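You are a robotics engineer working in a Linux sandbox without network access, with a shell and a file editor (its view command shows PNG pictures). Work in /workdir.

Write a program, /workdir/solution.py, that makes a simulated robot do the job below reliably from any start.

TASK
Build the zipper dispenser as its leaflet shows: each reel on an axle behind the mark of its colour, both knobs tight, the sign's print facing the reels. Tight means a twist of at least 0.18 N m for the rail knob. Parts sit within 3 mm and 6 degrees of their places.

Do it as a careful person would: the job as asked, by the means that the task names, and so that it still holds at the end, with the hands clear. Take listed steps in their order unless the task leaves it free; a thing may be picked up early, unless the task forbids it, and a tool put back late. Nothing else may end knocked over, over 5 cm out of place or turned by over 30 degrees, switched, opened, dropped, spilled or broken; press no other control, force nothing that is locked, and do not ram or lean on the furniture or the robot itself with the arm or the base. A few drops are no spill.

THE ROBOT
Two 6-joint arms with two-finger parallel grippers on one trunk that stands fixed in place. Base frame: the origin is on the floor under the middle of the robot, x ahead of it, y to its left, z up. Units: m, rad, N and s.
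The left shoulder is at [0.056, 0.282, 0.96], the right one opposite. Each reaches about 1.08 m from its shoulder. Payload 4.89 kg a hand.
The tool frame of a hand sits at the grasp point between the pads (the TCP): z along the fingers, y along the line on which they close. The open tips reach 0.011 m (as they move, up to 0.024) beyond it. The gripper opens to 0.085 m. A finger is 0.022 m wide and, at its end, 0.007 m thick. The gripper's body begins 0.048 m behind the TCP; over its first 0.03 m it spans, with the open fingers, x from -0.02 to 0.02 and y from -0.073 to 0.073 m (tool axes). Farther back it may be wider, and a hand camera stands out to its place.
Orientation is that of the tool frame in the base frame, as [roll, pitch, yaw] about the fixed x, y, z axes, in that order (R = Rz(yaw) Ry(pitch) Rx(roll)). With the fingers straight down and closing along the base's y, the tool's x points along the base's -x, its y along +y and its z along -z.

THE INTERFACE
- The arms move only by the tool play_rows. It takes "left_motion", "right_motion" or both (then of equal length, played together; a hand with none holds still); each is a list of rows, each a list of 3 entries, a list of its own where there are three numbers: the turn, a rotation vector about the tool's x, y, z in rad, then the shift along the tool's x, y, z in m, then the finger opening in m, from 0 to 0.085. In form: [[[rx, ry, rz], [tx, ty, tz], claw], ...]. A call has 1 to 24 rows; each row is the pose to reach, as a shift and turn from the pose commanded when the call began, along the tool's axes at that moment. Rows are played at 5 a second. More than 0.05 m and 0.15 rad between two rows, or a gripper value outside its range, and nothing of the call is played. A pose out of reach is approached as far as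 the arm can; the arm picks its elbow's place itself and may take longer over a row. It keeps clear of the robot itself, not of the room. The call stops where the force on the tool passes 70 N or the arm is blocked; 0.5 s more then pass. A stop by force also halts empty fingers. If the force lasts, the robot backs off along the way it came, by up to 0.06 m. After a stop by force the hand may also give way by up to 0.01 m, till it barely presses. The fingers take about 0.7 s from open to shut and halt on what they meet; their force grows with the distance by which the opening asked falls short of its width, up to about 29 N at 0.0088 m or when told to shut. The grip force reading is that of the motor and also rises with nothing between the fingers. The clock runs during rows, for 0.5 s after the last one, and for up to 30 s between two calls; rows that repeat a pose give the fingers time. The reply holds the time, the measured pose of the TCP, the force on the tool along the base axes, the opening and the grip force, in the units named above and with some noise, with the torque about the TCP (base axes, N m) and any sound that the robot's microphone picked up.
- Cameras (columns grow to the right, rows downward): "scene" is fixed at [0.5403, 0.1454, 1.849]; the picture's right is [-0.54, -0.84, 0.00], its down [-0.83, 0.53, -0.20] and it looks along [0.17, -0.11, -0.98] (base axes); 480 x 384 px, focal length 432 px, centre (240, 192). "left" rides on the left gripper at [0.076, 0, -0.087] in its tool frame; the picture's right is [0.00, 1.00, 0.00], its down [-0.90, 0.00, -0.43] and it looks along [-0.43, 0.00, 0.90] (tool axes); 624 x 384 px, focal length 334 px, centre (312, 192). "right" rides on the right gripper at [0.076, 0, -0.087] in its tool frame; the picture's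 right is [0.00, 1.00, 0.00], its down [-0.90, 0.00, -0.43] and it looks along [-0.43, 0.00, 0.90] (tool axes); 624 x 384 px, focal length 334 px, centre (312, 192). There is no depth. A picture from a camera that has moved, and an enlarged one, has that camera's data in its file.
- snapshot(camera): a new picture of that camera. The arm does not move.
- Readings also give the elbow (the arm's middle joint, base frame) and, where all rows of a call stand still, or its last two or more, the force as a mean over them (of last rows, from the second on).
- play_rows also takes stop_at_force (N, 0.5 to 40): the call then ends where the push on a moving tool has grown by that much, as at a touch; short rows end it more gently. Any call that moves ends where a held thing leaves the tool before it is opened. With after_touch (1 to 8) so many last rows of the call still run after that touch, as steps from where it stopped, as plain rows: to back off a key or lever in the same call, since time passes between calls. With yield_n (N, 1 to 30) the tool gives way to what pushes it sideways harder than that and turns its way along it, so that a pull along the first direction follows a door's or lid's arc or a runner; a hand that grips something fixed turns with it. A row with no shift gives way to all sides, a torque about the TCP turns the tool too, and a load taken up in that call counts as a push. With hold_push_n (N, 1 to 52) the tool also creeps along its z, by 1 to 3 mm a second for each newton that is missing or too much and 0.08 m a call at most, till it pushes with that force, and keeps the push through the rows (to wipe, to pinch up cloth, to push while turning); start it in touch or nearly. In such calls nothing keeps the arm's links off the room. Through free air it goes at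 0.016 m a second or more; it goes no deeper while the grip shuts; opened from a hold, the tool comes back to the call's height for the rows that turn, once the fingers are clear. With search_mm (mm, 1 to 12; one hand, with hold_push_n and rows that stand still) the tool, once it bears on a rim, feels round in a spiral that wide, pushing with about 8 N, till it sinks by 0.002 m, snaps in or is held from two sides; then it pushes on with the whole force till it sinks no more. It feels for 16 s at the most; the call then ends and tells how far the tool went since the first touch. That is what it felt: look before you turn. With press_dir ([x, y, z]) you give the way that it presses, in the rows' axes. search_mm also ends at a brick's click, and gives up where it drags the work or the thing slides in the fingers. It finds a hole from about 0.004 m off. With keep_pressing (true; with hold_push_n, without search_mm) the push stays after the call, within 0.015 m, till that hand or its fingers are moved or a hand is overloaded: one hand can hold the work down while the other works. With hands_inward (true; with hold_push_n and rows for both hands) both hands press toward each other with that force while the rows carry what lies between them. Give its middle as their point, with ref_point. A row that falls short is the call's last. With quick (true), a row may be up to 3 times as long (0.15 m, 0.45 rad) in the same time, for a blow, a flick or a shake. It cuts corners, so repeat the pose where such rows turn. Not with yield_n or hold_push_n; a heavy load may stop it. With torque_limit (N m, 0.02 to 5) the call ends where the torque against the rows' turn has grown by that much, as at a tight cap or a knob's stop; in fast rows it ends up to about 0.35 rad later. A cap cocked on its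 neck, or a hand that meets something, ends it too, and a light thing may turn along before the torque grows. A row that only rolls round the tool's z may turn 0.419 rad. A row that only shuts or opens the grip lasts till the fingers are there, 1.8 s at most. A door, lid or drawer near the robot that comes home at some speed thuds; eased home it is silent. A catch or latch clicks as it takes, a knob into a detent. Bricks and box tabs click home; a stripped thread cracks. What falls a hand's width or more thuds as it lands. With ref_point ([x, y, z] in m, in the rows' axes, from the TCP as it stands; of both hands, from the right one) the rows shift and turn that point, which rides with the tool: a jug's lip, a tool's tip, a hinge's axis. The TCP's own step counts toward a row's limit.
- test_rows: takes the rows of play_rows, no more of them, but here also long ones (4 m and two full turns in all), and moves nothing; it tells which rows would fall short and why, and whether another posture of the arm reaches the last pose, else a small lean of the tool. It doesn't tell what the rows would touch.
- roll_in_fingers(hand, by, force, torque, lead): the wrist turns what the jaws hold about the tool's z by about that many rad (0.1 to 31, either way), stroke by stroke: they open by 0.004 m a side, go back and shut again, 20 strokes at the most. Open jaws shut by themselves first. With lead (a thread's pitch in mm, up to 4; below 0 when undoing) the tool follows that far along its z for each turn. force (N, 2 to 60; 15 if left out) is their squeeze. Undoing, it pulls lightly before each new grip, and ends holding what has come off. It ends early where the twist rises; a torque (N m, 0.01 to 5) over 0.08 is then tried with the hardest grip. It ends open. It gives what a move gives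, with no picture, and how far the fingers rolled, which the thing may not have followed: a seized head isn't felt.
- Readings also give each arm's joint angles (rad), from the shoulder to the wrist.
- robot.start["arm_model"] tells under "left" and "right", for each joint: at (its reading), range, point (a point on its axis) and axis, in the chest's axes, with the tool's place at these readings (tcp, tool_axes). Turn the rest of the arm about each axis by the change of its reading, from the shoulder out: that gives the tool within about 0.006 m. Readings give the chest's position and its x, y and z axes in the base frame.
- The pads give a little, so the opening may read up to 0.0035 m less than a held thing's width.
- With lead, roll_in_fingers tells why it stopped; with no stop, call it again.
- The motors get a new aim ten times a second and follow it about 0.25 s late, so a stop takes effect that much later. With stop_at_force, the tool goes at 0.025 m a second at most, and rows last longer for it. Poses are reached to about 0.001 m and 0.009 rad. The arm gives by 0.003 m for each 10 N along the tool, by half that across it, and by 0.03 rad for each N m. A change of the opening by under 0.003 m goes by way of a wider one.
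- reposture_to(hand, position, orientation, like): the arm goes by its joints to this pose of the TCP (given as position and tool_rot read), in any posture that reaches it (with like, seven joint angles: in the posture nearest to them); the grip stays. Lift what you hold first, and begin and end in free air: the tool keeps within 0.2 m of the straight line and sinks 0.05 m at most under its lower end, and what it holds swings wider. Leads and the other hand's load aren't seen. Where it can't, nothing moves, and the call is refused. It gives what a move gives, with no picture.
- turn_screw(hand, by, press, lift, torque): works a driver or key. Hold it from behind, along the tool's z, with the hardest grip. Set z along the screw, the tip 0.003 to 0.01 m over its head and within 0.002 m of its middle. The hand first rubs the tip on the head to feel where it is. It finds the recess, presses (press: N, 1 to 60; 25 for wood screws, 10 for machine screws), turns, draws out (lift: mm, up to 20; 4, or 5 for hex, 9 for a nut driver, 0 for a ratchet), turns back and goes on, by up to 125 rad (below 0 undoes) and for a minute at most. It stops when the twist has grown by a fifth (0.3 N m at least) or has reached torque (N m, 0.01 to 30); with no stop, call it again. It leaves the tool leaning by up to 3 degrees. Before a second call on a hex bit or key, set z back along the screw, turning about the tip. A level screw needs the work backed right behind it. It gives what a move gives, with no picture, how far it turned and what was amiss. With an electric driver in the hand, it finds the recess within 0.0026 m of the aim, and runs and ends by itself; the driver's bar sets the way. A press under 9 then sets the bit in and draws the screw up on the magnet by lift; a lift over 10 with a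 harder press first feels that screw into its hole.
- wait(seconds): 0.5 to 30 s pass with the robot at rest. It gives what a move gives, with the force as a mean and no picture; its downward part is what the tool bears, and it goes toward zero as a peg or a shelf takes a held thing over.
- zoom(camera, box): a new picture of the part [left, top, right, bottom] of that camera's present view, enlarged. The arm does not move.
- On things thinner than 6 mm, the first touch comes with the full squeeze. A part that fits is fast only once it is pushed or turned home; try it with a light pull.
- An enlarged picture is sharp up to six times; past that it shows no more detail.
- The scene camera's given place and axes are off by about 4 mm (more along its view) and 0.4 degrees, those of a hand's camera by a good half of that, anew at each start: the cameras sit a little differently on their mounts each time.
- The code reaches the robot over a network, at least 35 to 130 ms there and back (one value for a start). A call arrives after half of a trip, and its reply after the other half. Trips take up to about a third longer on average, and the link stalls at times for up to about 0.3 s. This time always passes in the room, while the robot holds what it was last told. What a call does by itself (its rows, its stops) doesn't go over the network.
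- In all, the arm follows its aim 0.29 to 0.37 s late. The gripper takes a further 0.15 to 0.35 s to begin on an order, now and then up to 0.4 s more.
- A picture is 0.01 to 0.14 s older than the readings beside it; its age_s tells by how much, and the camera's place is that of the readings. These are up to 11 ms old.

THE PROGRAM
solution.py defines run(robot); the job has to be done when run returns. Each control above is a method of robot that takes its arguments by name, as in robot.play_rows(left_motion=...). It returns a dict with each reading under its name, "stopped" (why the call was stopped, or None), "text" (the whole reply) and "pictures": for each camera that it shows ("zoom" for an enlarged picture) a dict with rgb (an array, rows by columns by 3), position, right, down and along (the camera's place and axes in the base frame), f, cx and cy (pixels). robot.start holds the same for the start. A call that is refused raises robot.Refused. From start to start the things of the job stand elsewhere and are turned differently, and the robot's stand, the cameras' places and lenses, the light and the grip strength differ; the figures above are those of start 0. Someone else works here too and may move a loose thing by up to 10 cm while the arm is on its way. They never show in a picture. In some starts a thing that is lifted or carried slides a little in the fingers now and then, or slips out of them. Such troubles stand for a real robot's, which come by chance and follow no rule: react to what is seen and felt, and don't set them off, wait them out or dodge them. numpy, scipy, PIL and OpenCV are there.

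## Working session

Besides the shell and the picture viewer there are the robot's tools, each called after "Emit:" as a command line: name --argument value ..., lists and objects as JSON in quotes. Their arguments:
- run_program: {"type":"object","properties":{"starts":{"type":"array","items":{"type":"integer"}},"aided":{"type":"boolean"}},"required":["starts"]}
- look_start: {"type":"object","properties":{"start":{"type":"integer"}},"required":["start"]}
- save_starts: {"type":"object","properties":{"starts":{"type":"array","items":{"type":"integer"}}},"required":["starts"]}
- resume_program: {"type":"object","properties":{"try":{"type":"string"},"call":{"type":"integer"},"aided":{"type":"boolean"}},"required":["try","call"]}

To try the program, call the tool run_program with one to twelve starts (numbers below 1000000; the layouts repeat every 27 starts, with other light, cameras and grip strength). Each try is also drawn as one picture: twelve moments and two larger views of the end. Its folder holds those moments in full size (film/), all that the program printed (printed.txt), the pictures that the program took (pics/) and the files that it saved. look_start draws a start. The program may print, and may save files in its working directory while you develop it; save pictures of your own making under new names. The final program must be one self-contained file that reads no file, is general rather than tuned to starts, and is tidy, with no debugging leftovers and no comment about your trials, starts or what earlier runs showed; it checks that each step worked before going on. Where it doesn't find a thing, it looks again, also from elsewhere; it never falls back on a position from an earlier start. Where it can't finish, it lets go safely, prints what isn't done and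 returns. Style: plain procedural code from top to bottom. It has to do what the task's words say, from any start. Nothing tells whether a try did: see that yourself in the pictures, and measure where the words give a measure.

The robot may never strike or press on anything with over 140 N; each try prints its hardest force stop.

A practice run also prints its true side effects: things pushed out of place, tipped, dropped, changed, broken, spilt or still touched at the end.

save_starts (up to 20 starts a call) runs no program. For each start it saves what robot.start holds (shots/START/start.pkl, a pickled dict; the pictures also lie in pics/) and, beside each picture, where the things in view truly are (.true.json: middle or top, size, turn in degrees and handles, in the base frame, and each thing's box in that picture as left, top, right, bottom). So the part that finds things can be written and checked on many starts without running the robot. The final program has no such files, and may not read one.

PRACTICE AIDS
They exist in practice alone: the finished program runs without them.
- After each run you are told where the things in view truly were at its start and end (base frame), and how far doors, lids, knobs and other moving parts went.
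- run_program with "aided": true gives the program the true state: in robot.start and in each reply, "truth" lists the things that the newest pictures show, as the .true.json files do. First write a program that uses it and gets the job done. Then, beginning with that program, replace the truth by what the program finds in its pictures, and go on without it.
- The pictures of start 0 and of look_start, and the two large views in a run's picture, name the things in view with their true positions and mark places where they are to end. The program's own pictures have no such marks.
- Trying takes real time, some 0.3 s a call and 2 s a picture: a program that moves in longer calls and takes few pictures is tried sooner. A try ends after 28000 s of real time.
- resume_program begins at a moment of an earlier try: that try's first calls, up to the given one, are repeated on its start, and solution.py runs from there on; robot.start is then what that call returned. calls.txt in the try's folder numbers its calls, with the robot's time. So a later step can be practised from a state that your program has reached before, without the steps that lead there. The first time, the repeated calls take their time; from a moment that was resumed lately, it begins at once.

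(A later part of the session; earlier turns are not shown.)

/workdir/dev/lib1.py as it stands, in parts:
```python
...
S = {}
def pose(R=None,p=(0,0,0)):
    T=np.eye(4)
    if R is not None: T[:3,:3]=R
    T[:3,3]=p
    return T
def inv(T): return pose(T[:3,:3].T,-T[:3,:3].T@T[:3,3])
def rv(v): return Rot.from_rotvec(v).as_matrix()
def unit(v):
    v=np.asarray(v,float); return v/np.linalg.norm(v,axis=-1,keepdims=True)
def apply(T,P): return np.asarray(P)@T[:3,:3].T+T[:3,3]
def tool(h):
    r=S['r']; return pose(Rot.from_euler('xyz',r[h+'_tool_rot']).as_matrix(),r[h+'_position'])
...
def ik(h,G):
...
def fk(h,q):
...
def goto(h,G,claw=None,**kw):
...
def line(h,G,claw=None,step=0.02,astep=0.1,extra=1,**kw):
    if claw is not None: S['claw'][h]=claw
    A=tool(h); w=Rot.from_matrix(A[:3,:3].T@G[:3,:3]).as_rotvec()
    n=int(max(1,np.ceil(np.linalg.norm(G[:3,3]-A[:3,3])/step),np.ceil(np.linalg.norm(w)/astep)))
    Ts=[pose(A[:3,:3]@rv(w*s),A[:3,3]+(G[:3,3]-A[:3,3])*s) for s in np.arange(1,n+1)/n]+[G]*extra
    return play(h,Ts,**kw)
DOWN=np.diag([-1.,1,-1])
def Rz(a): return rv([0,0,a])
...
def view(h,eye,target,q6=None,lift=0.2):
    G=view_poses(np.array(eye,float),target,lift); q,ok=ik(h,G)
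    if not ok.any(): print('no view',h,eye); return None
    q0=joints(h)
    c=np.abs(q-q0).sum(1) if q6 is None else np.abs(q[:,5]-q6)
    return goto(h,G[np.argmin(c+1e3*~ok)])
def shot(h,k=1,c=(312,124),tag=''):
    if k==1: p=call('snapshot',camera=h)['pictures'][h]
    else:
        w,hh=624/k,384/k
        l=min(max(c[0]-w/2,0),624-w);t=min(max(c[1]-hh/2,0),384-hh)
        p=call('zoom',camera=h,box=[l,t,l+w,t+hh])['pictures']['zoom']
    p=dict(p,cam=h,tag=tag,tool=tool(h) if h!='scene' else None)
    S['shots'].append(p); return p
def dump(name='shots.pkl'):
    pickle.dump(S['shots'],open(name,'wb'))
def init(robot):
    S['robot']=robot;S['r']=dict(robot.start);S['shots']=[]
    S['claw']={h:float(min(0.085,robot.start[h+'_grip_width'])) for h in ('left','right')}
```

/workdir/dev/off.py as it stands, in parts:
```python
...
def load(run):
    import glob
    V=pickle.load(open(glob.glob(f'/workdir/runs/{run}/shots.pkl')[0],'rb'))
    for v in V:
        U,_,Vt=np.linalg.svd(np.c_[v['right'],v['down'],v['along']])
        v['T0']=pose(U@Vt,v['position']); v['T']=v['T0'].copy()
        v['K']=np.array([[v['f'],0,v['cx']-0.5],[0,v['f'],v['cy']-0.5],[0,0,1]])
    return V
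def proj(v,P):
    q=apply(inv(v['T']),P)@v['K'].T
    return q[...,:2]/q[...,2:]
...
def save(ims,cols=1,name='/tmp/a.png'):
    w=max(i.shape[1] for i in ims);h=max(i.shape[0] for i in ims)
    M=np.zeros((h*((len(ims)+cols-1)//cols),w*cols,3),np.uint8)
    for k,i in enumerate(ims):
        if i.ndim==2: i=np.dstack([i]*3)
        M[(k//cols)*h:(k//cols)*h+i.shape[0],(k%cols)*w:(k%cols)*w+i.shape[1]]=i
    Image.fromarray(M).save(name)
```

View /tmp/a.png

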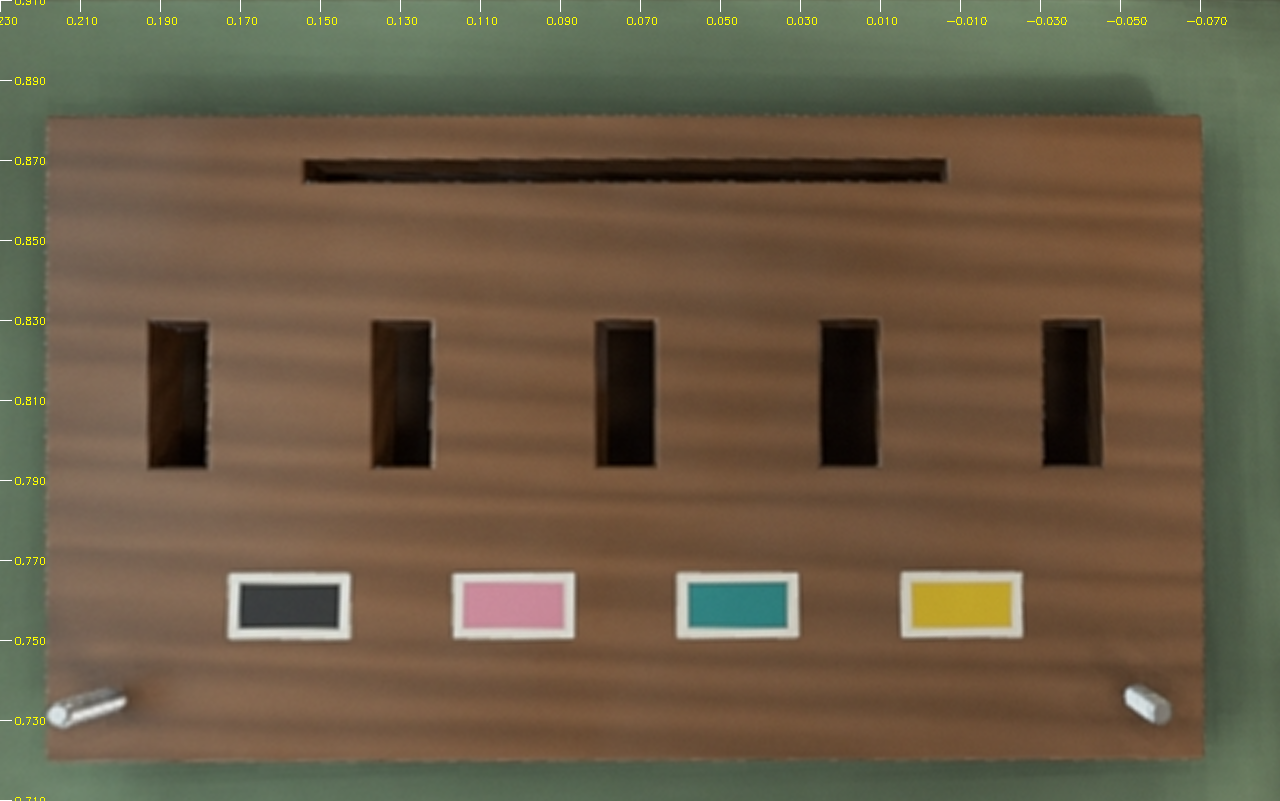

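View /tmp/b.png

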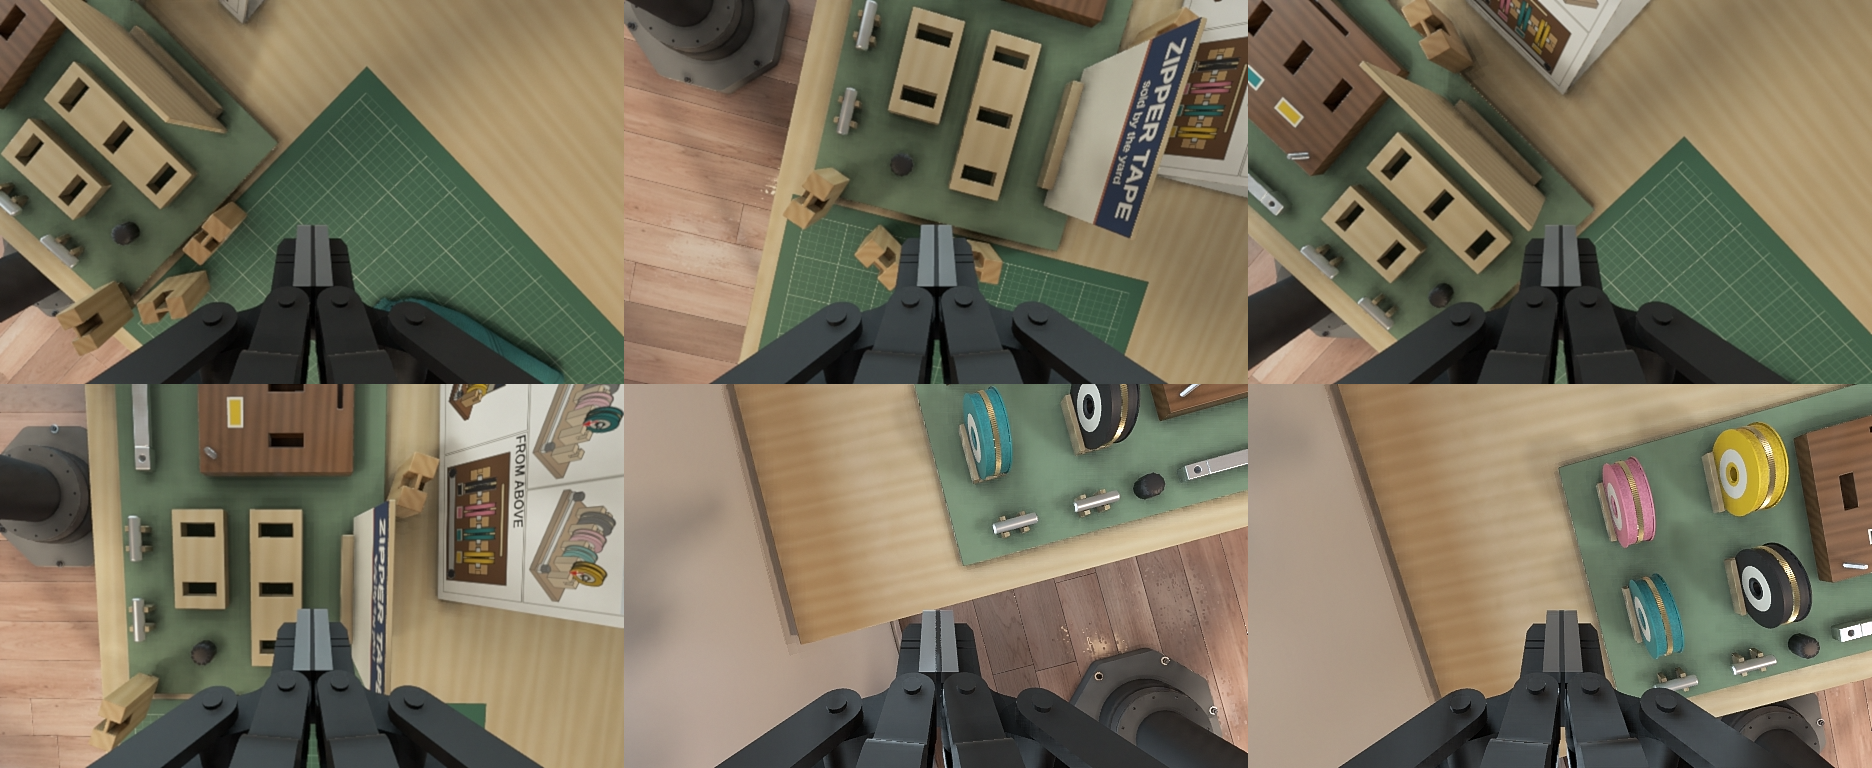

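```bash
cd /workdir/dev; cat > cal0.py <<'EOF'
from off import *
from scipy.optimize import least_squares
def rect(cx,cy,sx,sy,z=0,n=4,m=0.2):
    P=[];D=[]
    for s in (-1,1):
        for t in np.linspace(-0.5+m,0.5-m,n):
            P.append([cx+s*sx/2,cy+t*sy,z]);D.append([0,1,0])
            P.append([cx+t*sx,cy+s*sy/2,z]);D.append([1,0,0])
    return np.array(P,float),np.array(D,float)
names='W L mx pitch mw ml kx kw kl sx sw sl'.split()
d0=np.array([0.16,0.288,0.011,0.056,0.037,0.015,-0.042,0.016,0.030,0.0665,0.006,0.161])
def model(d):
    W,L,mx,pitch,mw,ml,kx,kw,kl,sx,sw,sl=d
    parts=[rect(0,0,W,L,n=12,m=0.05),rect(sx,0,sw,sl,n=4,m=0.3)]+[rect(mx,i*pitch,mw,ml) for i in range(-2,3)]+[rect(kx,(i+.5)*pitch,kw,kl) for i in range(-2,2)]
    return np.vstack([p[0] for p in parts]),np.vstack([p[1] for p in parts])
def measure(v,P,D,rng):
    if 'img' not in v: v['img']=cv2.GaussianBlur(v['rgb'].astype(np.float32),(0,0),0.7)
    a=proj(v,P);t=unit(proj(v,P+D*1e-3)-a);n=t[:,::-1]*[1,-1]
    s=np.arange(-rng-1,rng+1.01,0.5)
    pr=0
    for k in (-1.5,0,1.5):
        uv=(a[:,None]+n[:,None]*s[None,:,None]+k*t[:,None]).astype(np.float32)
        pr=pr+cv2.remap(v['img'],uv[...,0],uv[...,1],cv2.INTER_LINEAR,borderMode=cv2.BORDER_REPLICATE)/3
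    g=np.linalg.norm(pr[:,2:]-pr[:,:-2],axis=-1);s=s[1:-1]
    i=np.argmax((g*np.exp(-0.5*(s/rng)**2))[:,1:-1],1)+1;r=np.arange(len(i))
    for _ in range(2):
        i=np.clip(i+(g[r,i+1]>g[r,i]).astype(int)-(g[r,i-1]>g[r,i]),1,len(s)-2)
    den=g[r,i-1]-2*g[r,i]+g[r,i+1]
    off=s[i]+0.5*np.clip(0.5*(g[r,i-1]-g[r,i+1])/np.minimum(den,-1e-6),-1,1)
    ok=(a[:,0]>4)&(a[:,0]<619)&(a[:,1]>4)&(a[:,1]<379)&(g[r,i]>5)
    return a+n*off[:,None],n,ok
def se3(x): return pose(rv(x[3:6]),x[:3])
def calib(V,B0,freed=True,d=d0,tags=('cal',)):
    C=[v for v in V if v['tag'] in tags]
    x=np.zeros(18+len(d))
    def setup(x):
        for v in V: v['T']=v['T0']@se3(x[6:12] if v['cam']=='left' else x[12:18])
        B=B0@se3(x[:6]);P,D=model(d+x[18:]);return apply(B,P),D@B[:3,:3].T
    for rng in (10,8,5,3,2,2):
        P,D=setup(x);M=[measure(v,P,D,rng) for v in C]
        def res(x):
            P,D=setup(x)
            r=[(((proj(v,P)-m)*n).sum(1))[ok] for v,(m,n,ok) in zip(C,M)]
            return np.concatenate(r+[x[6:18]/np.tile([.003]*3+[.005]*3,2)*0.3,x[18:]/(0.01 if freed and rng<4 else 1e-5)*.3])
        o=least_squares(res,x,loss='soft_l1',f_scale=rng/10,x_scale=1e-3,max_nfev=8);x=o.x
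    r=res(x)
    return x,B0@se3(x[:6]),np.median(np.abs(r)),[np.round(np.median(np.abs(((proj(v,P)-m)*n).sum(1)[ok])),2) for v,(m,n,ok) in zip(C,M)]
OFF={0:(0,0),1:(.05,-.1),4:(0,-.1),5:(0,0),6:(0,0),7:(0,-.1),8:(0,0),9:(0,0),10:(0,0)}
if __name__=='__main__':
    np.set_printoptions(precision=2,suppress=True,linewidth=200)
    for s,o in OFF.items():
        V=load(f'004_start{s}')
        x,B,m,per=calib(V,pose(None,[0.801+o[0],0.074+o[1],0.769]))
        print(s,B[:3,3]*1000,np.degrees(x[3:6]),'L',x[6:9]*1000,np.degrees(x[9:12]),'R',x[12:15]*1000,np.degrees(x[15:18]),round(m,3))
        print('    ',(d0+x[18:])*1000,np.array(per))
EOF
time python3 cal0.py
```

```text
0 [801.52  72.44 771.34] [-0.08  0.21  0.4 ] L [ -0.33   4.7  -24.82] [ 0.27  0.04 -0.12] R [ -1.8    5.59 -26.47] [ 0.22  0.43 -0.32] 0.443
     [173.28 310.37  11.86  59.99  39.64  15.95 -44.84  17.49  32.47  71.89   6.4  172.59] [0.57 0.15 0.54 0.45 0.33 0.78 0.17 0.53 0.41 0.44 0.59 0.32]
1 [852.24 -27.62 771.34] [ 0.06  0.23 -0.13] L [-1.56  3.73 -6.57] [-0.04 -0.12  0.24] R [ 3.88  0.31 -6.12] [ 0.24  0.   -0.11] 0.274
     [163.54 292.98  11.15  56.63  37.43  15.01 -42.32  16.49  30.66  67.87   5.95 163.  ] [0.27 0.49 0.35 0.22 0.29 0.55 0.19 0.13 0.23 0.13 0.31 0.27]
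4 [802.55 -27.49 771.52] [-0.04  0.1   0.1 ] L [ 0.17 -1.23  0.62] [ 0.09  0.11 -0.16] R [1.32 1.72 2.1 ] [ 0.03  0.15 -0.01] 0.371
     [159.52 286.    10.91  55.32  36.56  14.71 -41.29  16.08  29.91  66.26   5.91 159.11] [0.61 0.16 0.48 0.61 0.22 0.51 0.21 0.45 0.51 0.36 0.19 0.22]
5 [802.67  72.81 770.03] [0.03 0.35 0.02] L [ 0.3  -0.52  1.08] [ 0.08 -0.05  0.2 ] R [-0.3  -0.86  7.18] [-0.09 -0.03 -0.03] 0.248
     [160.49 287.49  10.99  55.59  36.36  14.41 -41.5   16.41  30.36  66.6    5.59 159.71] [0.2  0.16 0.23 0.12 0.28 0.2  0.19 0.16 0.5  0.55 0.34 0.57]
6 [803.44  72.61 769.59] [-0.    0.1  -0.03] L [-0.27  0.17 -1.32] [ 0.07  0.16 -0.24] R [-0.96 -0.61 -3.66] [-0.18 -0.11  0.06] 0.283
     [163.39 292.93  11.19  56.7   37.45  15.06 -42.28  16.53  30.7   67.83   6.06 163.14] [0.24 0.28 0.19 0.16 0.23 0.27 0.3  0.51 0.37 0.29 0.39 0.59]
7 [802.85 -26.63 771.03] [ 0.18  0.09 -0.1 ] L [ 0.96 -1.16 -0.96] [-0.01 -0.21  0.11] R [ 0.57  0.27 -6.15] [-0.05 -0.01  0.2 ] 0.28
     [162.59 291.44  11.11  56.39  37.19  14.9  -42.09  16.48  30.6   67.5    5.97 162.11] [0.24 0.2  0.54 0.32 0.17 0.34 0.24 0.2  0.28 0.3  0.25 0.51]
8 [801.8   72.1  771.73] [-0.09  0.26  0.24] L [  3.47   2.01 -22.46] [-0.18 -0.08 -0.06] R [ -3.42   5.61 -22.02] [-0.03 -0.27 -0.26] 0.429
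     [172.7  308.83  11.71  59.67  39.35  15.79 -44.7   17.4   32.41  71.55   6.28 171.5 ] [0.71 0.33 0.53 0.99 0.25 0.7  0.17 0.63 0.49 0.36 0.27 0.34]
9 [802.54  73.29 770.76] [ 0.22  0.19 -0.24] L [-2.24  0.11 -6.31] [-0.15 -0.06  0.14] R [ 1.33  2.71 -4.51] [ 0.18 -0.08  0.1 ] 0.259
     [163.34 292.51  11.1   56.59  37.    14.69 -42.18  16.75  30.91  67.79   5.53 162.58] [0.18 0.51 0.41 0.31 0.24 0.21 0.16 0.43 0.28 0.24 0.38 0.22]
10 [803.01  72.56 770.09] [-0.08  0.31  0.23] L [ 1.23 -1.15 12.13] [-0.03  0.15 -0.16] R [ 1.18 -0.04  2.98] [-0.01 -0.02 -0.34] 0.235
     [159.7  285.74  10.86  55.29  36.49  14.73 -41.3   16.03  29.86  66.19   5.92 159.26] [0.17 0.23 0.26 0.32 0.1  0.12 0.25 0.27 0.54 0.35 0.2  0.5 ]
real	0m9.254s
user	0m17.878s
sys	0m0.111s
```

```bash
cd /workdir/dev; cat > cal1.py <<'EOF'
from cal0 import *
np.set_printoptions(precision=2,suppress=True,linewidth=200)
d=np.array([0.16,0.287,0.011,0.0555,0.0366,0.0147,-0.0415,0.016,0.030,0.0664,0.0058,0.160])
for s in (0,8):
    V=load(f'004_start{s}');o=OFF[s]
    x,B,m,per=calib(V,pose(None,[0.8025+o[0],0.073+o[1],0.770]),False,d)
    print(s,B[:3,3]*1000,np.degrees(x[3:6]),'L',x[6:9]*1000,np.degrees(x[9:12]),'R',x[12:15]*1000,np.degrees(x[15:18]),round(m,3))
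    P,D=model(d);P=apply(B,P);D=D@B[:3,:3].T
    for v in V:
        if v['tag']!='cal': continue
        T=v['T'].copy();y=np.zeros(6)
        for rng in (5,3,2):
            m,n,ok=measure(v,P,D,rng)
            def res(y):
                v['T']=T@se3(y); return ((proj(v,P)-m)*n).sum(1)[ok]
            y=least_squares(res,y,loss='soft_l1',f_scale=0.2,x_scale=1e-3).x; r=res(y)
        c=B[:3,3]
        sh=apply(T@inv(v['T']),c)-c
        print(v['cam'],np.round(np.median(np.abs(r)),3),'shift of base',sh*1000,np.degrees(T[:3,:3]@y[3:]),v['age_s'],ik(v['cam'],v['tool'])[0])
EOF
python3 cal1.py
```

```text
0 [802.1   72.42 771.24] [-0.13  0.1   0.56] L [-1.15 -0.79  2.13] [ 0.27  0.21 -0.23] R [-1.58  0.37  0.59] [ 0.27  0.46 -0.52] 0.434
right 0.167 shift of base [-0.48  0.42 -0.33] [ 0.1  -0.23 -0.12] 0.029 [0.52 0.61 1.28 2.26 1.72 0.03]
right 0.121 shift of base [-0.08 -0.05  0.1 ] [ 0.15  0.15 -0.  ] 0.025 [ 0.26  0.61  1.29  2.2   1.27 -1.46]
right 0.134 shift of base [-0.41  0.51 -0.33] [ 0.01  0.05 -0.1 ] 0.046 [ 0.42  0.66  1.18  2.18  1.56 -2.69]
right 0.115 shift of base [-0.29 -0.05 -0.35] [-0.07  0.32 -0.03] 0.041 [0.14 0.53 1.62 2.58 1.02 1.58]
right 0.17 shift of base [-0.2   0.09  0.15] [ 0.09  0.26 -0.06] 0.038 [0.24 0.62 1.32 2.26 1.22 2.94]
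right 0.154 shift of base [-0.46  0.54 -0.36] [ 0.01 -0.56 -0.05] 0.039 [0.68 0.92 0.74 1.8  2.04 0.59]
left 0.139 shift of base [ 0.02 -0.04  0.14] [-0.03 -0.18  0.03] 0.055 [0.27 0.42 1.59 2.39 1.57 0.06]
left 0.107 shift of base [ 0.72 -0.01  0.37] [-0.05 -0.47  0.15] 0.042 [ 0.03  0.53  1.36  2.06  1.2  -1.45]
left 0.186 shift of base [ 0.17 -0.13  0.75] [-0.21 -0.24  0.07] 0.038 [ 0.23  0.49  1.46  2.27  1.5  -2.88]
left 0.168 shift of base [0.58 0.02 0.34] [-0.12 -0.54  0.14] 0.043 [-0.1   0.42  1.81  2.59  0.93  1.61]
left 0.118 shift of base [ 0.62 -0.22  0.55] [-0.24 -0.65  0.14] 0.03 [0.03 0.49 1.5  2.23 1.16 2.73]
left 0.17 shift of base [ 0.35 -0.17 -0.02] [0.07 0.09 0.13] 0.042 [0.52 0.64 1.25 2.12 2.01 0.42]
8 [802.32  72.14 771.76] [-0.08  0.16  0.19] L [ 2.95 -2.53  2.53] [-0.12 -0.06 -0.01] R [-3.08  0.89  2.89] [ 0.05 -0.3  -0.25] 0.452
right 0.159 shift of base [-0.6   0.55 -0.36] [ 0.13 -0.13 -0.09] 0.044 [0.52 0.62 1.26 2.25 1.73 0.04]
right 0.101 shift of base [-0.15  0.39 -0.17] [ 0.24  0.09 -0.03] 0.022 [ 0.25  0.6   1.29  2.2   1.26 -1.46]
right 0.119 shift of base [-0.27  0.73 -0.17] [-0.03  0.49 -0.07] 0.033 [ 0.43  0.66  1.18  2.18  1.57 -2.69]
right 0.117 shift of base [-0.66 -0.33 -0.63] [-0.14  0.14 -0.12] 0.035 [0.14 0.54 1.61 2.58 1.02 1.59]
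right 0.112 shift of base [-0.08  0.16  0.36] [ 0.13  0.3  -0.07] 0.033 [0.25 0.62 1.32 2.26 1.23 2.95]
right 0.188 shift of base [-0.56  0.9   0.08] [-0.04 -0.34 -0.07] 0.024 [0.68 0.92 0.74 1.81 2.04 0.59]
left 0.142 shift of base [-0.16 -0.12  0.53] [-0.07 -0.12  0.01] 0.041 [0.27 0.42 1.58 2.4  1.57 0.06]
left 0.193 shift of base [0.52 0.1  0.49] [-0.17 -0.23  0.06] 0.029 [ 0.04  0.53  1.35  2.05  1.21 -1.44]
left 0.176 shift of base [ 0.25 -0.31  0.38] [-0.24  0.16  0.07] 0.039 [ 0.23  0.49  1.46  2.28  1.5  -2.88]
left 0.186 shift of base [0.16 0.16 0.61] [-0.16 -0.2   0.03] 0.046 [-0.1   0.41  1.81  2.57  0.93  1.61]
left 0.193 shift of base [ 0.16 -0.14  0.39] [-0.2  -0.21  0.02] 0.025 [0.03 0.5  1.49 2.24 1.16 2.73]
left 0.189 shift of base [-0.08 -0.35  0.27] [0.13 0.05 0.11] 0.023 [0.52 0.65 1.25 2.11 2.02 0.42]
```

```bash
cd /workdir/dev; cat > cal2.py <<'EOF'
from cal0 import *
import cal0
np.set_printoptions(precision=2,suppress=True,linewidth=220)
d=np.array([0.16,0.287,0.011,0.0555,0.0366,0.0147,-0.0415,0.016,0.030,0.0664,0.0058,0.160])
def pj(v,P,k=0,df=0):
    q=apply(inv(v['T']),P);q=q[:,:2]/q[:,2:]
    q=q*(1+df+k*(q*q).sum(1,keepdims=True))
    return q*v['f']+v['K'][:2,2]
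def jac(h,q):
    T=fk(h,q);J=[]
    for i in range(6):
        D=fk(h,q+np.eye(6)[i]*1e-6)@inv(T);J.append(np.r_[D[:3,3],Rot.from_matrix(D[:3,:3]).as_rotvec()]/1e-6)
    return np.array(J).T
for s in (0,8,5,1):
  V=load(f'004_start{s}');o=OFF[s]
  x0,B0,m,per=calib(V,pose(None,[0.8025+o[0],0.073+o[1],0.770]),False,d)
  P,D=model(d);P=apply(B0,P);D=D@B0[:3,:3].T
  C=[];M=[]
  for v in V:
    m,n,ok=measure(v,P,D,3)
    if v['tag']=='survey': ok&=(m[:,1]<215)|((np.abs(m[:,0]-312)>60)&(m[:,1]<290))
    if ok.sum()>60: C.append(v);M.append((m,n,ok));v['J']=jac(v['cam'],ik(v['cam'],v['tool'])[0])
  for name,pj_,pk,pf in (('none',1e-6,1e-6,1e-6),('joints',0.01,1e-6,1e-6),('lens',1e-6,0.1,0.02),('both',0.01,0.1,0.02)):
    def res(x):
        B=B0@se3(x[:6]);P=apply(B,model(d+x[34:])[0]);r=[]
        for v,(m,n,ok) in zip(C,M):
            y=x[6:20] if v['cam']=='left' else x[20:34]
            v['T']=se3(v['J']@y[6:12])@v['T0']@se3(y[:6])
            r.append(((pj(v,P,y[12],y[13])-m)*n).sum(1)[ok])
        return np.concatenate(r+[x[6:34]/np.tile([.003]*3+[.005]*3+[pj_]*6+[pk,pf],2)*0.3,x[34:]/0.01])
    x=np.zeros(46);x[6:12]=x0[6:12];x[20:26]=x0[12:18]
    x=least_squares(res,x,loss='soft_l1',f_scale=0.3,x_scale=1e-3,max_nfev=12).x
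    print(s,name,len(C),np.round(np.median(np.abs(res(x))),3),(B0@se3(x[:6]))[:3,3]*1000,np.degrees(Rot.from_matrix((B0@se3(x[:6]))[:3,:3]).as_rotvec()))
    if name in('both',): print('   L',x[6:20]*1000,'\n   R',x[20:34]*1000,'\n  ',(d+x[34:])*1000)
EOF
OMP_NUM_THREADS=1 python3 cal2.py
```

```text
0 none 32 0.243 [802.21  72.35 770.65] [ 0.07  0.17 -0.06]
0 joints 32 0.186 [803.15  71.96 769.52] [0.05 0.18 0.01]
0 lens 32 0.233 [802.2   72.36 770.68] [ 0.07  0.16 -0.02]
0 both 32 0.187 [803.22  71.91 769.44] [ 0.04  0.19 -0.  ]
   L [ -2.46  -0.32   0.33   5.23   9.49 -12.99   0.77   2.1    0.05   3.17   1.06 -18.6   -0.92  -0.97] 
   R [-0.48 -0.53 -0.68  1.78  2.04  5.69 -1.19  0.26  1.23  2.7   0.91 -4.94  0.28 -3.38] 
   [161.66 289.78  11.05  56.03  36.92  14.77 -41.85  16.35  30.38  67.08   5.81 161.13]
8 none 31 0.271 [802.37  72.07 771.71] [-0.04  0.16  0.01]
8 joints 31 0.187 [802.92  72.42 770.16] [ 0.06  0.27 -0.01]
8 lens 31 0.271 [802.37  72.08 771.72] [-0.04  0.17  0.01]
8 both 31 0.189 [802.95  72.47 770.17] [ 0.06  0.27 -0.01]
   L [ 2.45 -2.19  1.14 -2.03  0.22  0.85 -0.15  1.99 -0.35  0.58  1.09 -2.19  0.57 -2.87] 
   R [-2.14 -0.6   2.07 -3.23 -9.32  4.03 -0.85  0.   -0.16  0.2  -0.4  -4.1  -0.82 -2.14] 
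   [161.72 289.55  10.97  55.98  36.8   14.79 -41.87  16.38  30.37  67.01   5.81 161.06]
5 none 31 0.234 [802.53  72.82 770.17] [ 0.    0.32 -0.  ]
5 joints 31 0.211 [802.88  73.42 770.9 ] [0.03 0.21 0.02]
5 lens 31 0.234 [802.54  72.82 770.17] [ 0.    0.33 -0.01]
5 both 31 0.207 [802.88  73.28 770.74] [0.03 0.22 0.01]
   L [ 0.56  0.77 -1.96  2.61 -0.44  0.15 -0.07 -0.11  0.94  2.23  0.12 -4.73 -0.37 -0.9 ] 
   R [-0.67 -0.39  4.26 -1.34  0.68 -0.83  0.67 -0.71 -0.32  0.61  0.37  0.85  0.92  1.54] 
   [161.8  289.93  11.05  56.03  36.48  14.35 -41.83  16.73  30.71  67.1    5.41 160.81]
1 none 31 0.189 [852.42 -27.49 771.16] [0.02 0.15 0.01]
1 joints 31 0.163 [852.69 -27.37 770.13] [-0.    0.17  0.01]
1 lens 31 0.189 [852.42 -27.46 771.17] [0.01 0.15 0.01]
1 both 31 0.163 [852.75 -27.35 770.31] [0.   0.17 0.01]
   L [-1.7   2.5  -1.94 -1.29 -1.08  1.14 -0.75  0.63  0.69  1.31 -0.06 -0.96 -0.31 -0.94] 
   R [ 4.   -1.59 -0.22  2.81  1.03 -7.22  0.12 -0.71  1.19  1.13  0.73  3.71 -0.81 -1.98] 
   [161.56 289.58  11.02  55.98  36.84  14.74 -41.8   16.37  30.37  67.03   5.81 161.02]
```

```bash
cd /workdir/dev; cat > prep.py <<'EOF'
from cal0 import *
d=np.array([0.1617,0.2897,0.011,0.056,0.0368,0.0148,-0.0419,0.0163,0.0303,0.067,0.0058,0.161])
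def jac(h,q):
    T=fk(h,q);J=[]
    for i in range(6):
        D=fk(h,q+np.eye(6)[i]*1e-6)@inv(T);J.append(np.r_[D[:3,3],Rot.from_matrix(D[:3,:3]).as_rotvec()]/1e-6)
    return np.array(J).T
for s in OFF:
  V=load(f'004_start{s}');o=OFF[s]
  x0,B0,m,per=calib(V,pose(None,[0.8025+o[0],0.073+o[1],0.770]),False,d)
  P,D=model(d);P=apply(B0,P);D=D@B0[:3,:3].T
  C=[];M=[]
  for v in V:
    m,n,ok=measure(v,P,D,3);v['J']=jac(v['cam'],ik(v['cam'],v['tool'])[0])
    if v['tag']=='survey': ok&=(m[:,1]<215)|((np.abs(m[:,0]-312)>60)&(m[:,1]<290))
    if ok.sum()>60: C.append(v);M.append((m,n,ok))
  def res(x):
        B=B0@se3(x[:6]);P=apply(B,model(d)[0]);r=[]
        for v in V:
            y=x[6:18] if v['cam']=='left' else x[18:30]
            v['T']=se3(v['J']@y[6:12])@v['T0']@se3(y[:6])
        for v,(m,n,ok) in zip(C,M): r.append(((proj(v,P)-m)*n).sum(1)[ok])
        return np.concatenate(r+[x[6:30]/np.tile([.003]*3+[.005]*3+[0.001]*6,2)*1.0])
  x=np.zeros(30);x[6:12]=x0[6:12];x[18:24]=x0[12:18]
  x=least_squares(res,x,loss='soft_l1',f_scale=0.3,x_scale=1e-3,max_nfev=12).x;res(x)
  for v in V: v.pop('img')
  B=B0@se3(x[:6]);print(s,B[:3,3])
  pickle.dump((V,B),open(f'/workdir/dev/cal_{s}.pkl','wb'))
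EOF
export OMP_NUM_THREADS=1; python3 prep.py
cat > st1.py <<'EOF'
from off import *
import sys
MASK=np.full((384,624),255,np.uint8)
cv2.fillPoly(MASK,[np.array([[95,384],[200,298],[262,280],[270,235],[292,219],[334,219],[354,235],[362,280],[424,298],[529,384]])],0)
def pair_points(a,b,z0):
    ca,cb=a['T'][:3,3],b['T'][:3,3];bl=np.linalg.norm(cb-ca)
    x=(cb-ca)/bl;y=unit(np.cross([0,0,-1.],x));R=np.c_[x,y,np.cross(x,y)]
    f=334.;H=(ca[2]+cb[2])/2-z0;W,Hh=900,700
    d0=f*bl/(H+0.03)
    Ka=np.array([[f,0,W/2-d0/2+40],[0,f,Hh/2],[0,0,1]]);Kb=Ka.copy();Kb[0,2]+=d0
    I=[];M=[]
    for v,K in ((a,Ka),(b,Kb)):
        Hm=K@R.T@v['T'][:3,:3]@np.linalg.inv(v['K'])
        I.append(cv2.warpPerspective(v['rgb'],Hm,(W,Hh),flags=cv2.INTER_CUBIC,borderMode=cv2.BORDER_REPLICATE));M.append(cv2.warpPerspective(MASK,Hm,(W,Hh),flags=cv2.INTER_NEAREST)>0)
    sg=cv2.StereoSGBM_create(0,96,5,P1=300,P2=2000,disp12MaxDiff=1,preFilterCap=15,uniquenessRatio=10,speckleWindowSize=60,speckleRange=1,mode=cv2.STEREO_SGBM_MODE_SGBM_3WAY)
    D=sg.compute(I[0],I[1])/16.
    v,u=np.nonzero((D>0)&M[0]);dd=D[v,u]
    ok=M[1][v,np.clip((u-dd).astype(int),0,W-1)];u,v,dd=u[ok],v[ok],dd[ok]
    Z=f*bl/(dd+d0)
    return ca+np.c_[(u-Ka[0,2])/f*Z,(v-Ka[1,2])/f*Z,Z]@R.T,I[0][v,u]
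def hmap(s):
    V,B=pickle.load(open(f'cal_{s}.pkl','rb'));V=[v for v in V if v['tag']=='survey']
    res=0.002;lo=B[:3,3]+[-0.26,-0.62,-0.05];n=(280,580,100)
    vol=np.zeros(n,np.uint8);t=time.time();k=0
    for i,a in enumerate(V):
        for b in V[i+1:]:
            if a['cam']==b['cam'] and 0.06<np.linalg.norm(a['T'][:3,3]-b['T'][:3,3])<0.14:
                P,c=pair_points(a,b,0.74);k+=1
                ij=np.floor((P-lo)/res).astype(int);ij=ij[np.all((ij>=0)&(ij<n),1)]
                vol[ij[:,0],ij[:,1],ij[:,2]]+=1
    print(k,time.time()-t)
    from scipy.ndimage import uniform_filter
    sm=uniform_filter(vol.astype(np.float32),(3,3,3))
    Hm=sm.argmax(2);c=sm.max(2)
    top=n[2]-1-np.argmax((sm>np.maximum(0.7,0.5*c[...,None]))[...,::-1],2);top[c<0.7]=0
    return [cv2.applyColorMap(np.clip(h*3.5,0,255).astype(np.uint8),cv2.COLORMAP_TURBO)[::-1,::-1,::-1] for h in (Hm,top)]
if __name__=='__main__':
    ims=[]
    for s in sys.argv[1:]: ims+=[cv2.resize(i,None,fx=1.5,fy=1.5) for i in hmap(int(s))]
    save(ims,2)
EOF
python3 st1.py 0 7 8
```

```text
0 [0.80271716 0.07166273 0.76919197]
1 [ 0.85284545 -0.02738434  0.77019885]
4 [ 0.80304442 -0.02740684  0.77090665]
5 [0.80270447 0.07339443 0.77054835]
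6 [0.80303319 0.07322184 0.7711743 ]
7 [ 0.80302818 -0.02611915  0.77159965]
8 [0.8029276  0.07252938 0.7703518 ]
9 [0.80272747 0.07429024 0.77125619]
10 [0.80259152 0.07372515 0.77075903]
58 5.420141696929932
57 5.0044636726379395
58 5.081632375717163
```

View /tmp/a.png

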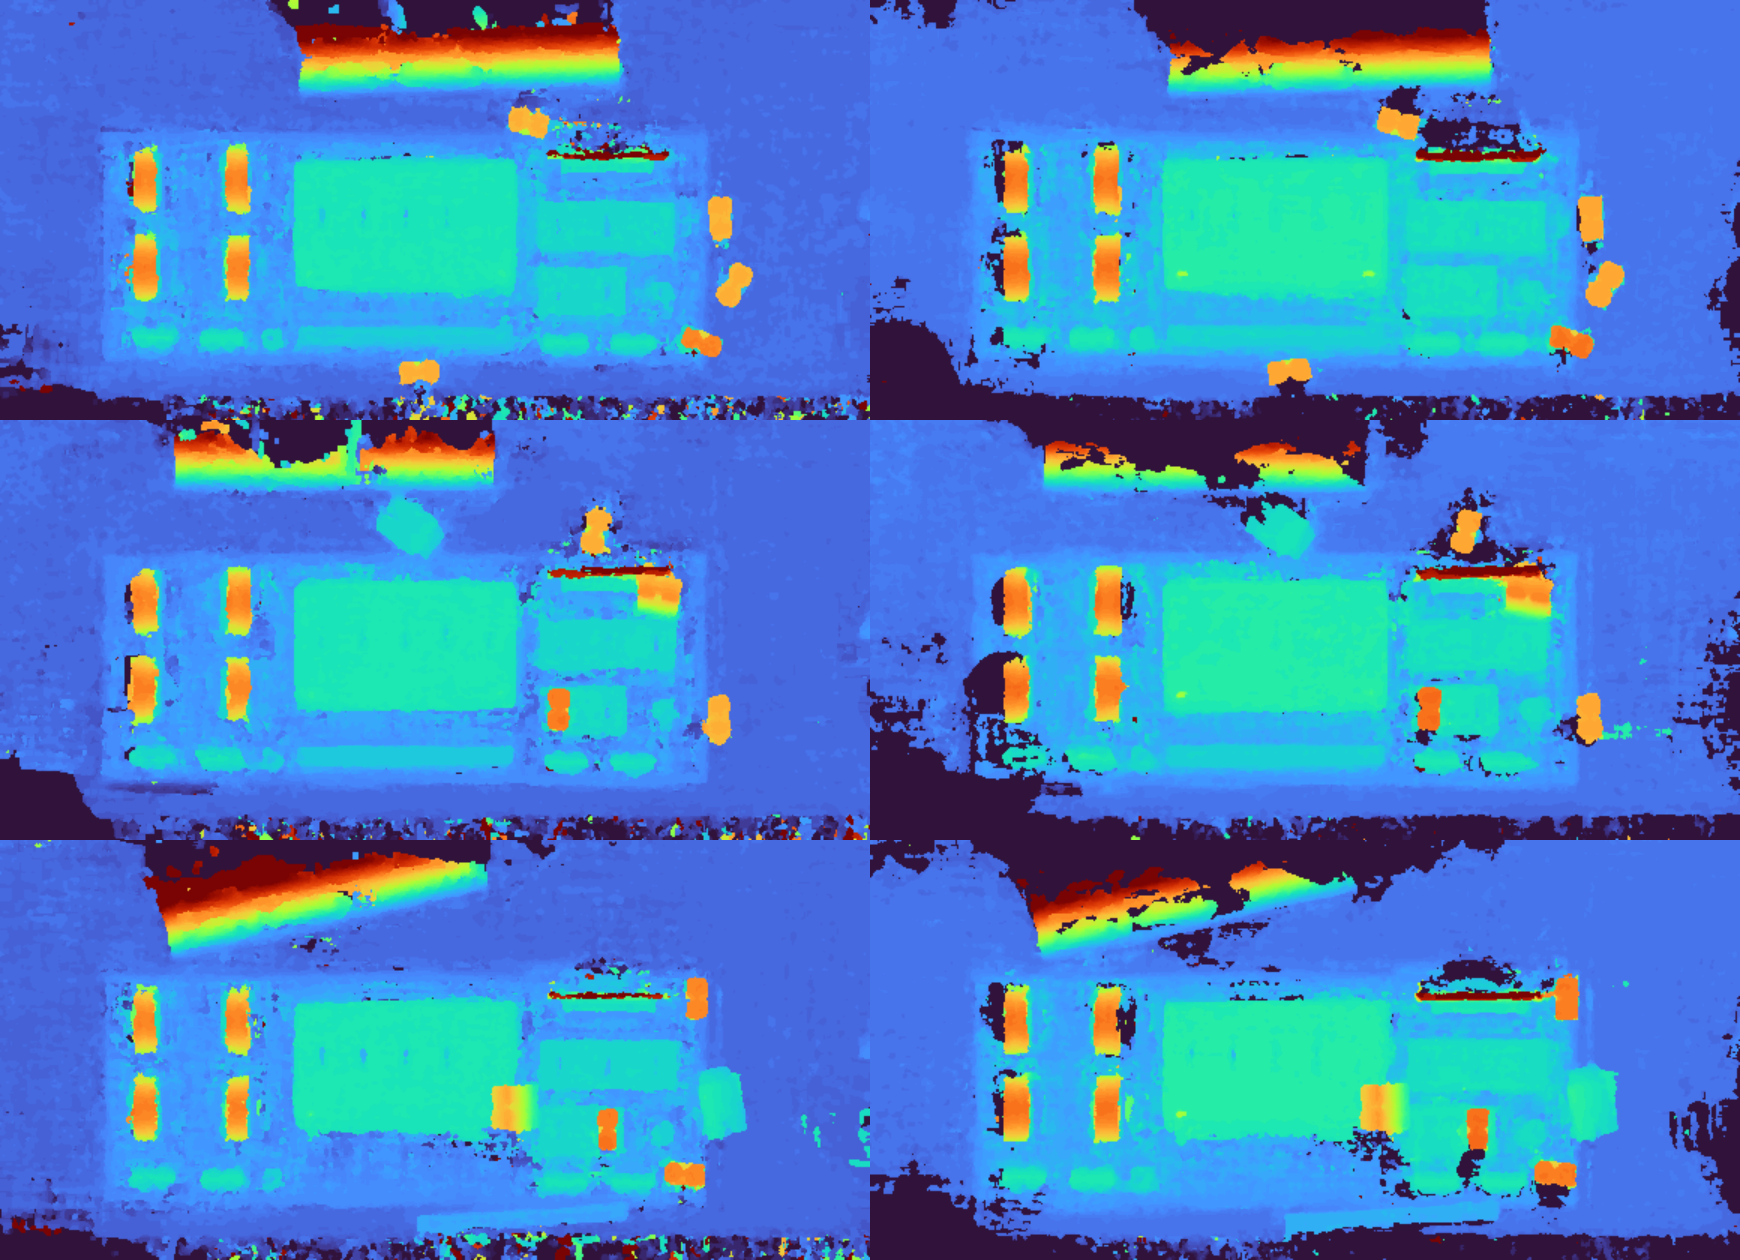

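```bash
cd /workdir/dev; cat > e3.py <<'EOF'
def run(robot):
    init(robot)
    C=np.array([0.62,-0.1,1.0])
    goto('left',pose(DOWN,[0.5,0.35,1.1]),0.0)
    goto('right',pose(Rz(np.pi/2)@DOWN,C),0.085)
    view('left',C+[0,0.42,0.06],C+[0,0,0.06],lift=0.25)
    for w in (0.085,0.05,0.026,0.0):
        line('right',tool('right'),w); shot('left',2,c=(312,104)); S['shots'][-1].update(other=tool('right'),w=S['r']['right_grip_width'])
    goto('right',pose(DOWN,C),0.05)
    shot('left',2,c=(312,104)); S['shots'][-1].update(other=tool('right'),w=S['r']['right_grip_width'])
    shot('left',1); S['shots'][-1].update(other=tool('right'),w=S['r']['right_grip_width'])
    for w in (0.085,0.05,0.026,0.012):
        line('right',tool('right'),w); shot('right',1)
    goto('left',pose(DOWN,[0.5,0.35,1.1]),0.0)
    P=np.array([0.894,-0.197,0.82])
    for d in ([-0.25,0,0.18],[-0.15,-0.2,0.2],[0,-0.1,0.3]):
        if view('right',P+d,P) is not None: shot('right',1.6,tag='sign')
    goto('right',pose(DOWN,[0.5,-0.35,1.1]),0.0)
    P=np.array([0.745,0.418,0.791])
    for d in ([-0.05,0.14,0.2],[-0.15,0.1,0.15],[-0.05,-0.14,0.22]):
        if view('left',P+d,P) is not None: shot('left',3,tag='reel')
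    dump()
EOF
cat lib1.py e3.py > ../solution.py
```

```text
(no output)
```

Emit:
run_program --starts '[0]' --aided true

```text
start 0: the program ran to its end; ended at 52 s after 36 calls; force stops 0; side effects: none; picture: runs/005_start0/film.png
truly, at the start (base frame, m): slotted upright middle [0.724, -0.367, 0.781], turned 57.0 degrees; slotted upright middle [0.813, -0.349, 0.781], turned 94.0 degrees; slotted upright middle [0.938, -0.091, 0.781], turned -18.0 degrees; slotted upright middle [0.608, 0.055, 0.781], turned 8.0 degrees; slotted upright middle [0.647, -0.321, 0.79], turned 159.0 degrees; reel axle middle [0.653, 0.408, 0.767], turned 180.0 degrees; black zipper tape reel middle [0.744, 0.298, 0.791], turned 180.0 degrees; reel axle middle [0.653, 0.318, 0.767], turned 180.0 degrees; pink zipper tape reel middle [0.863, 0.418, 0.791], turned 180.0 degrees; reel axle middle [0.647, -0.142, 0.767], turned 180.0 degrees; teal zipper tape reel middle [0.745, 0.418, 0.791], turned 180.0 degrees; reel axle middle [0.647, -0.232, 0.767], turned 180.0 degrees; yellow zipper tape reel middle [0.862, 0.298, 0.791], turned 180.0 degrees; guide rail middle [0.657, 0.073, 0.756], turned -90.0 degrees; header sign middle [0.894, -0.197, 0.828], turned -90.0 degrees; rail knob middle [0.654, 0.253, 0.759], turned -90.0 degrees
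truly, at the end (base frame, m): slotted upright middle [0.724, -0.367, 0.781], turned 57.0 degrees; slotted upright middle [0.813, -0.349, 0.781], turned 94.0 degrees; slotted upright middle [0.938, -0.091, 0.781], turned -18.0 degrees; slotted upright middle [0.608, 0.055, 0.781], turned 8.0 degrees; slotted upright middle [0.647, -0.321, 0.79], turned 159.0 degrees; reel axle middle [0.653, 0.318, 0.767], turned 180.0 degrees; pink zipper tape reel middle [0.863, 0.418, 0.791], turned 180.0 degrees; reel axle middle [0.647, -0.142, 0.767], turned 180.0 degrees; teal zipper tape reel middle [0.745, 0.418, 0.791], turned 180.0 degrees; reel axle middle [0.647, -0.232, 0.767], turned 180.0 degrees; yellow zipper tape reel middle [0.862, 0.298, 0.791], turned 180.0 degrees; guide rail middle [0.657, 0.073, 0.756], turned -90.0 degrees; header sign middle [0.894, -0.197, 0.828], turned -90.0 degrees; rail knob middle [0.654, 0.253, 0.759], turned -90.0 degrees; rail knob middle [0.717, -0.272, 0.759], turned -90.0 degrees; dispenser base middle [0.803, 0.073, 0.772], turned -90.0 degrees
stopped stopped in row 10 (left hand): the arm was blocked; the commanded pose is now the measured one
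stopped stopped in row 2 (left hand): the arm was blocked (forearm on something outside); the commanded pose is now the measured one
```

```bash
cd /workdir/dev; python3 - <<'EOF'
from off import *
V=load('005_start0')
ims=[]
for k,v in enumerate(V[:6]):
    res=0.0005 if k<5 else 0.001
    a=np.arange(-0.11,0.11,0.0005)*res/0.0005;z=np.arange(-0.18,0.04,0.0005)*res/0.0005
    A,Z=np.meshgrid(a,z)
    P=np.stack([0*A,A,Z] if k<4 else [A,0*A,Z],-1)
    uv=proj(v,apply(v['other'],P)).astype(np.float32)
    im=cv2.remap(v['rgb'],uv[...,0],uv[...,1],cv2.INTER_CUBIC)
    im=(255*(im/255.)**0.6).astype(np.uint8)
    for i in range(0,440,40):
        im[i,::4]=(255,255,0);im[::4,i+20]=(255,255,0)
        cv2.putText(im,f'{z[i]*1000:.0f}',(0,i+10),0,0.35,(255,0,0));cv2.putText(im,f'{a[i+20]*1000:.0f}',(i+10,436),0,0.35,(255,0,0))
    ims.append(cv2.resize(im,None,fx=1.4,fy=1.4));print(v['w'])
save(ims,3)
save([v['rgb'] for v in V[6:]],3,'/tmp/b.png')
EOF
```

```text
0.0854
0.0502
0.0265
0.0002
0.0502
0.0502
```

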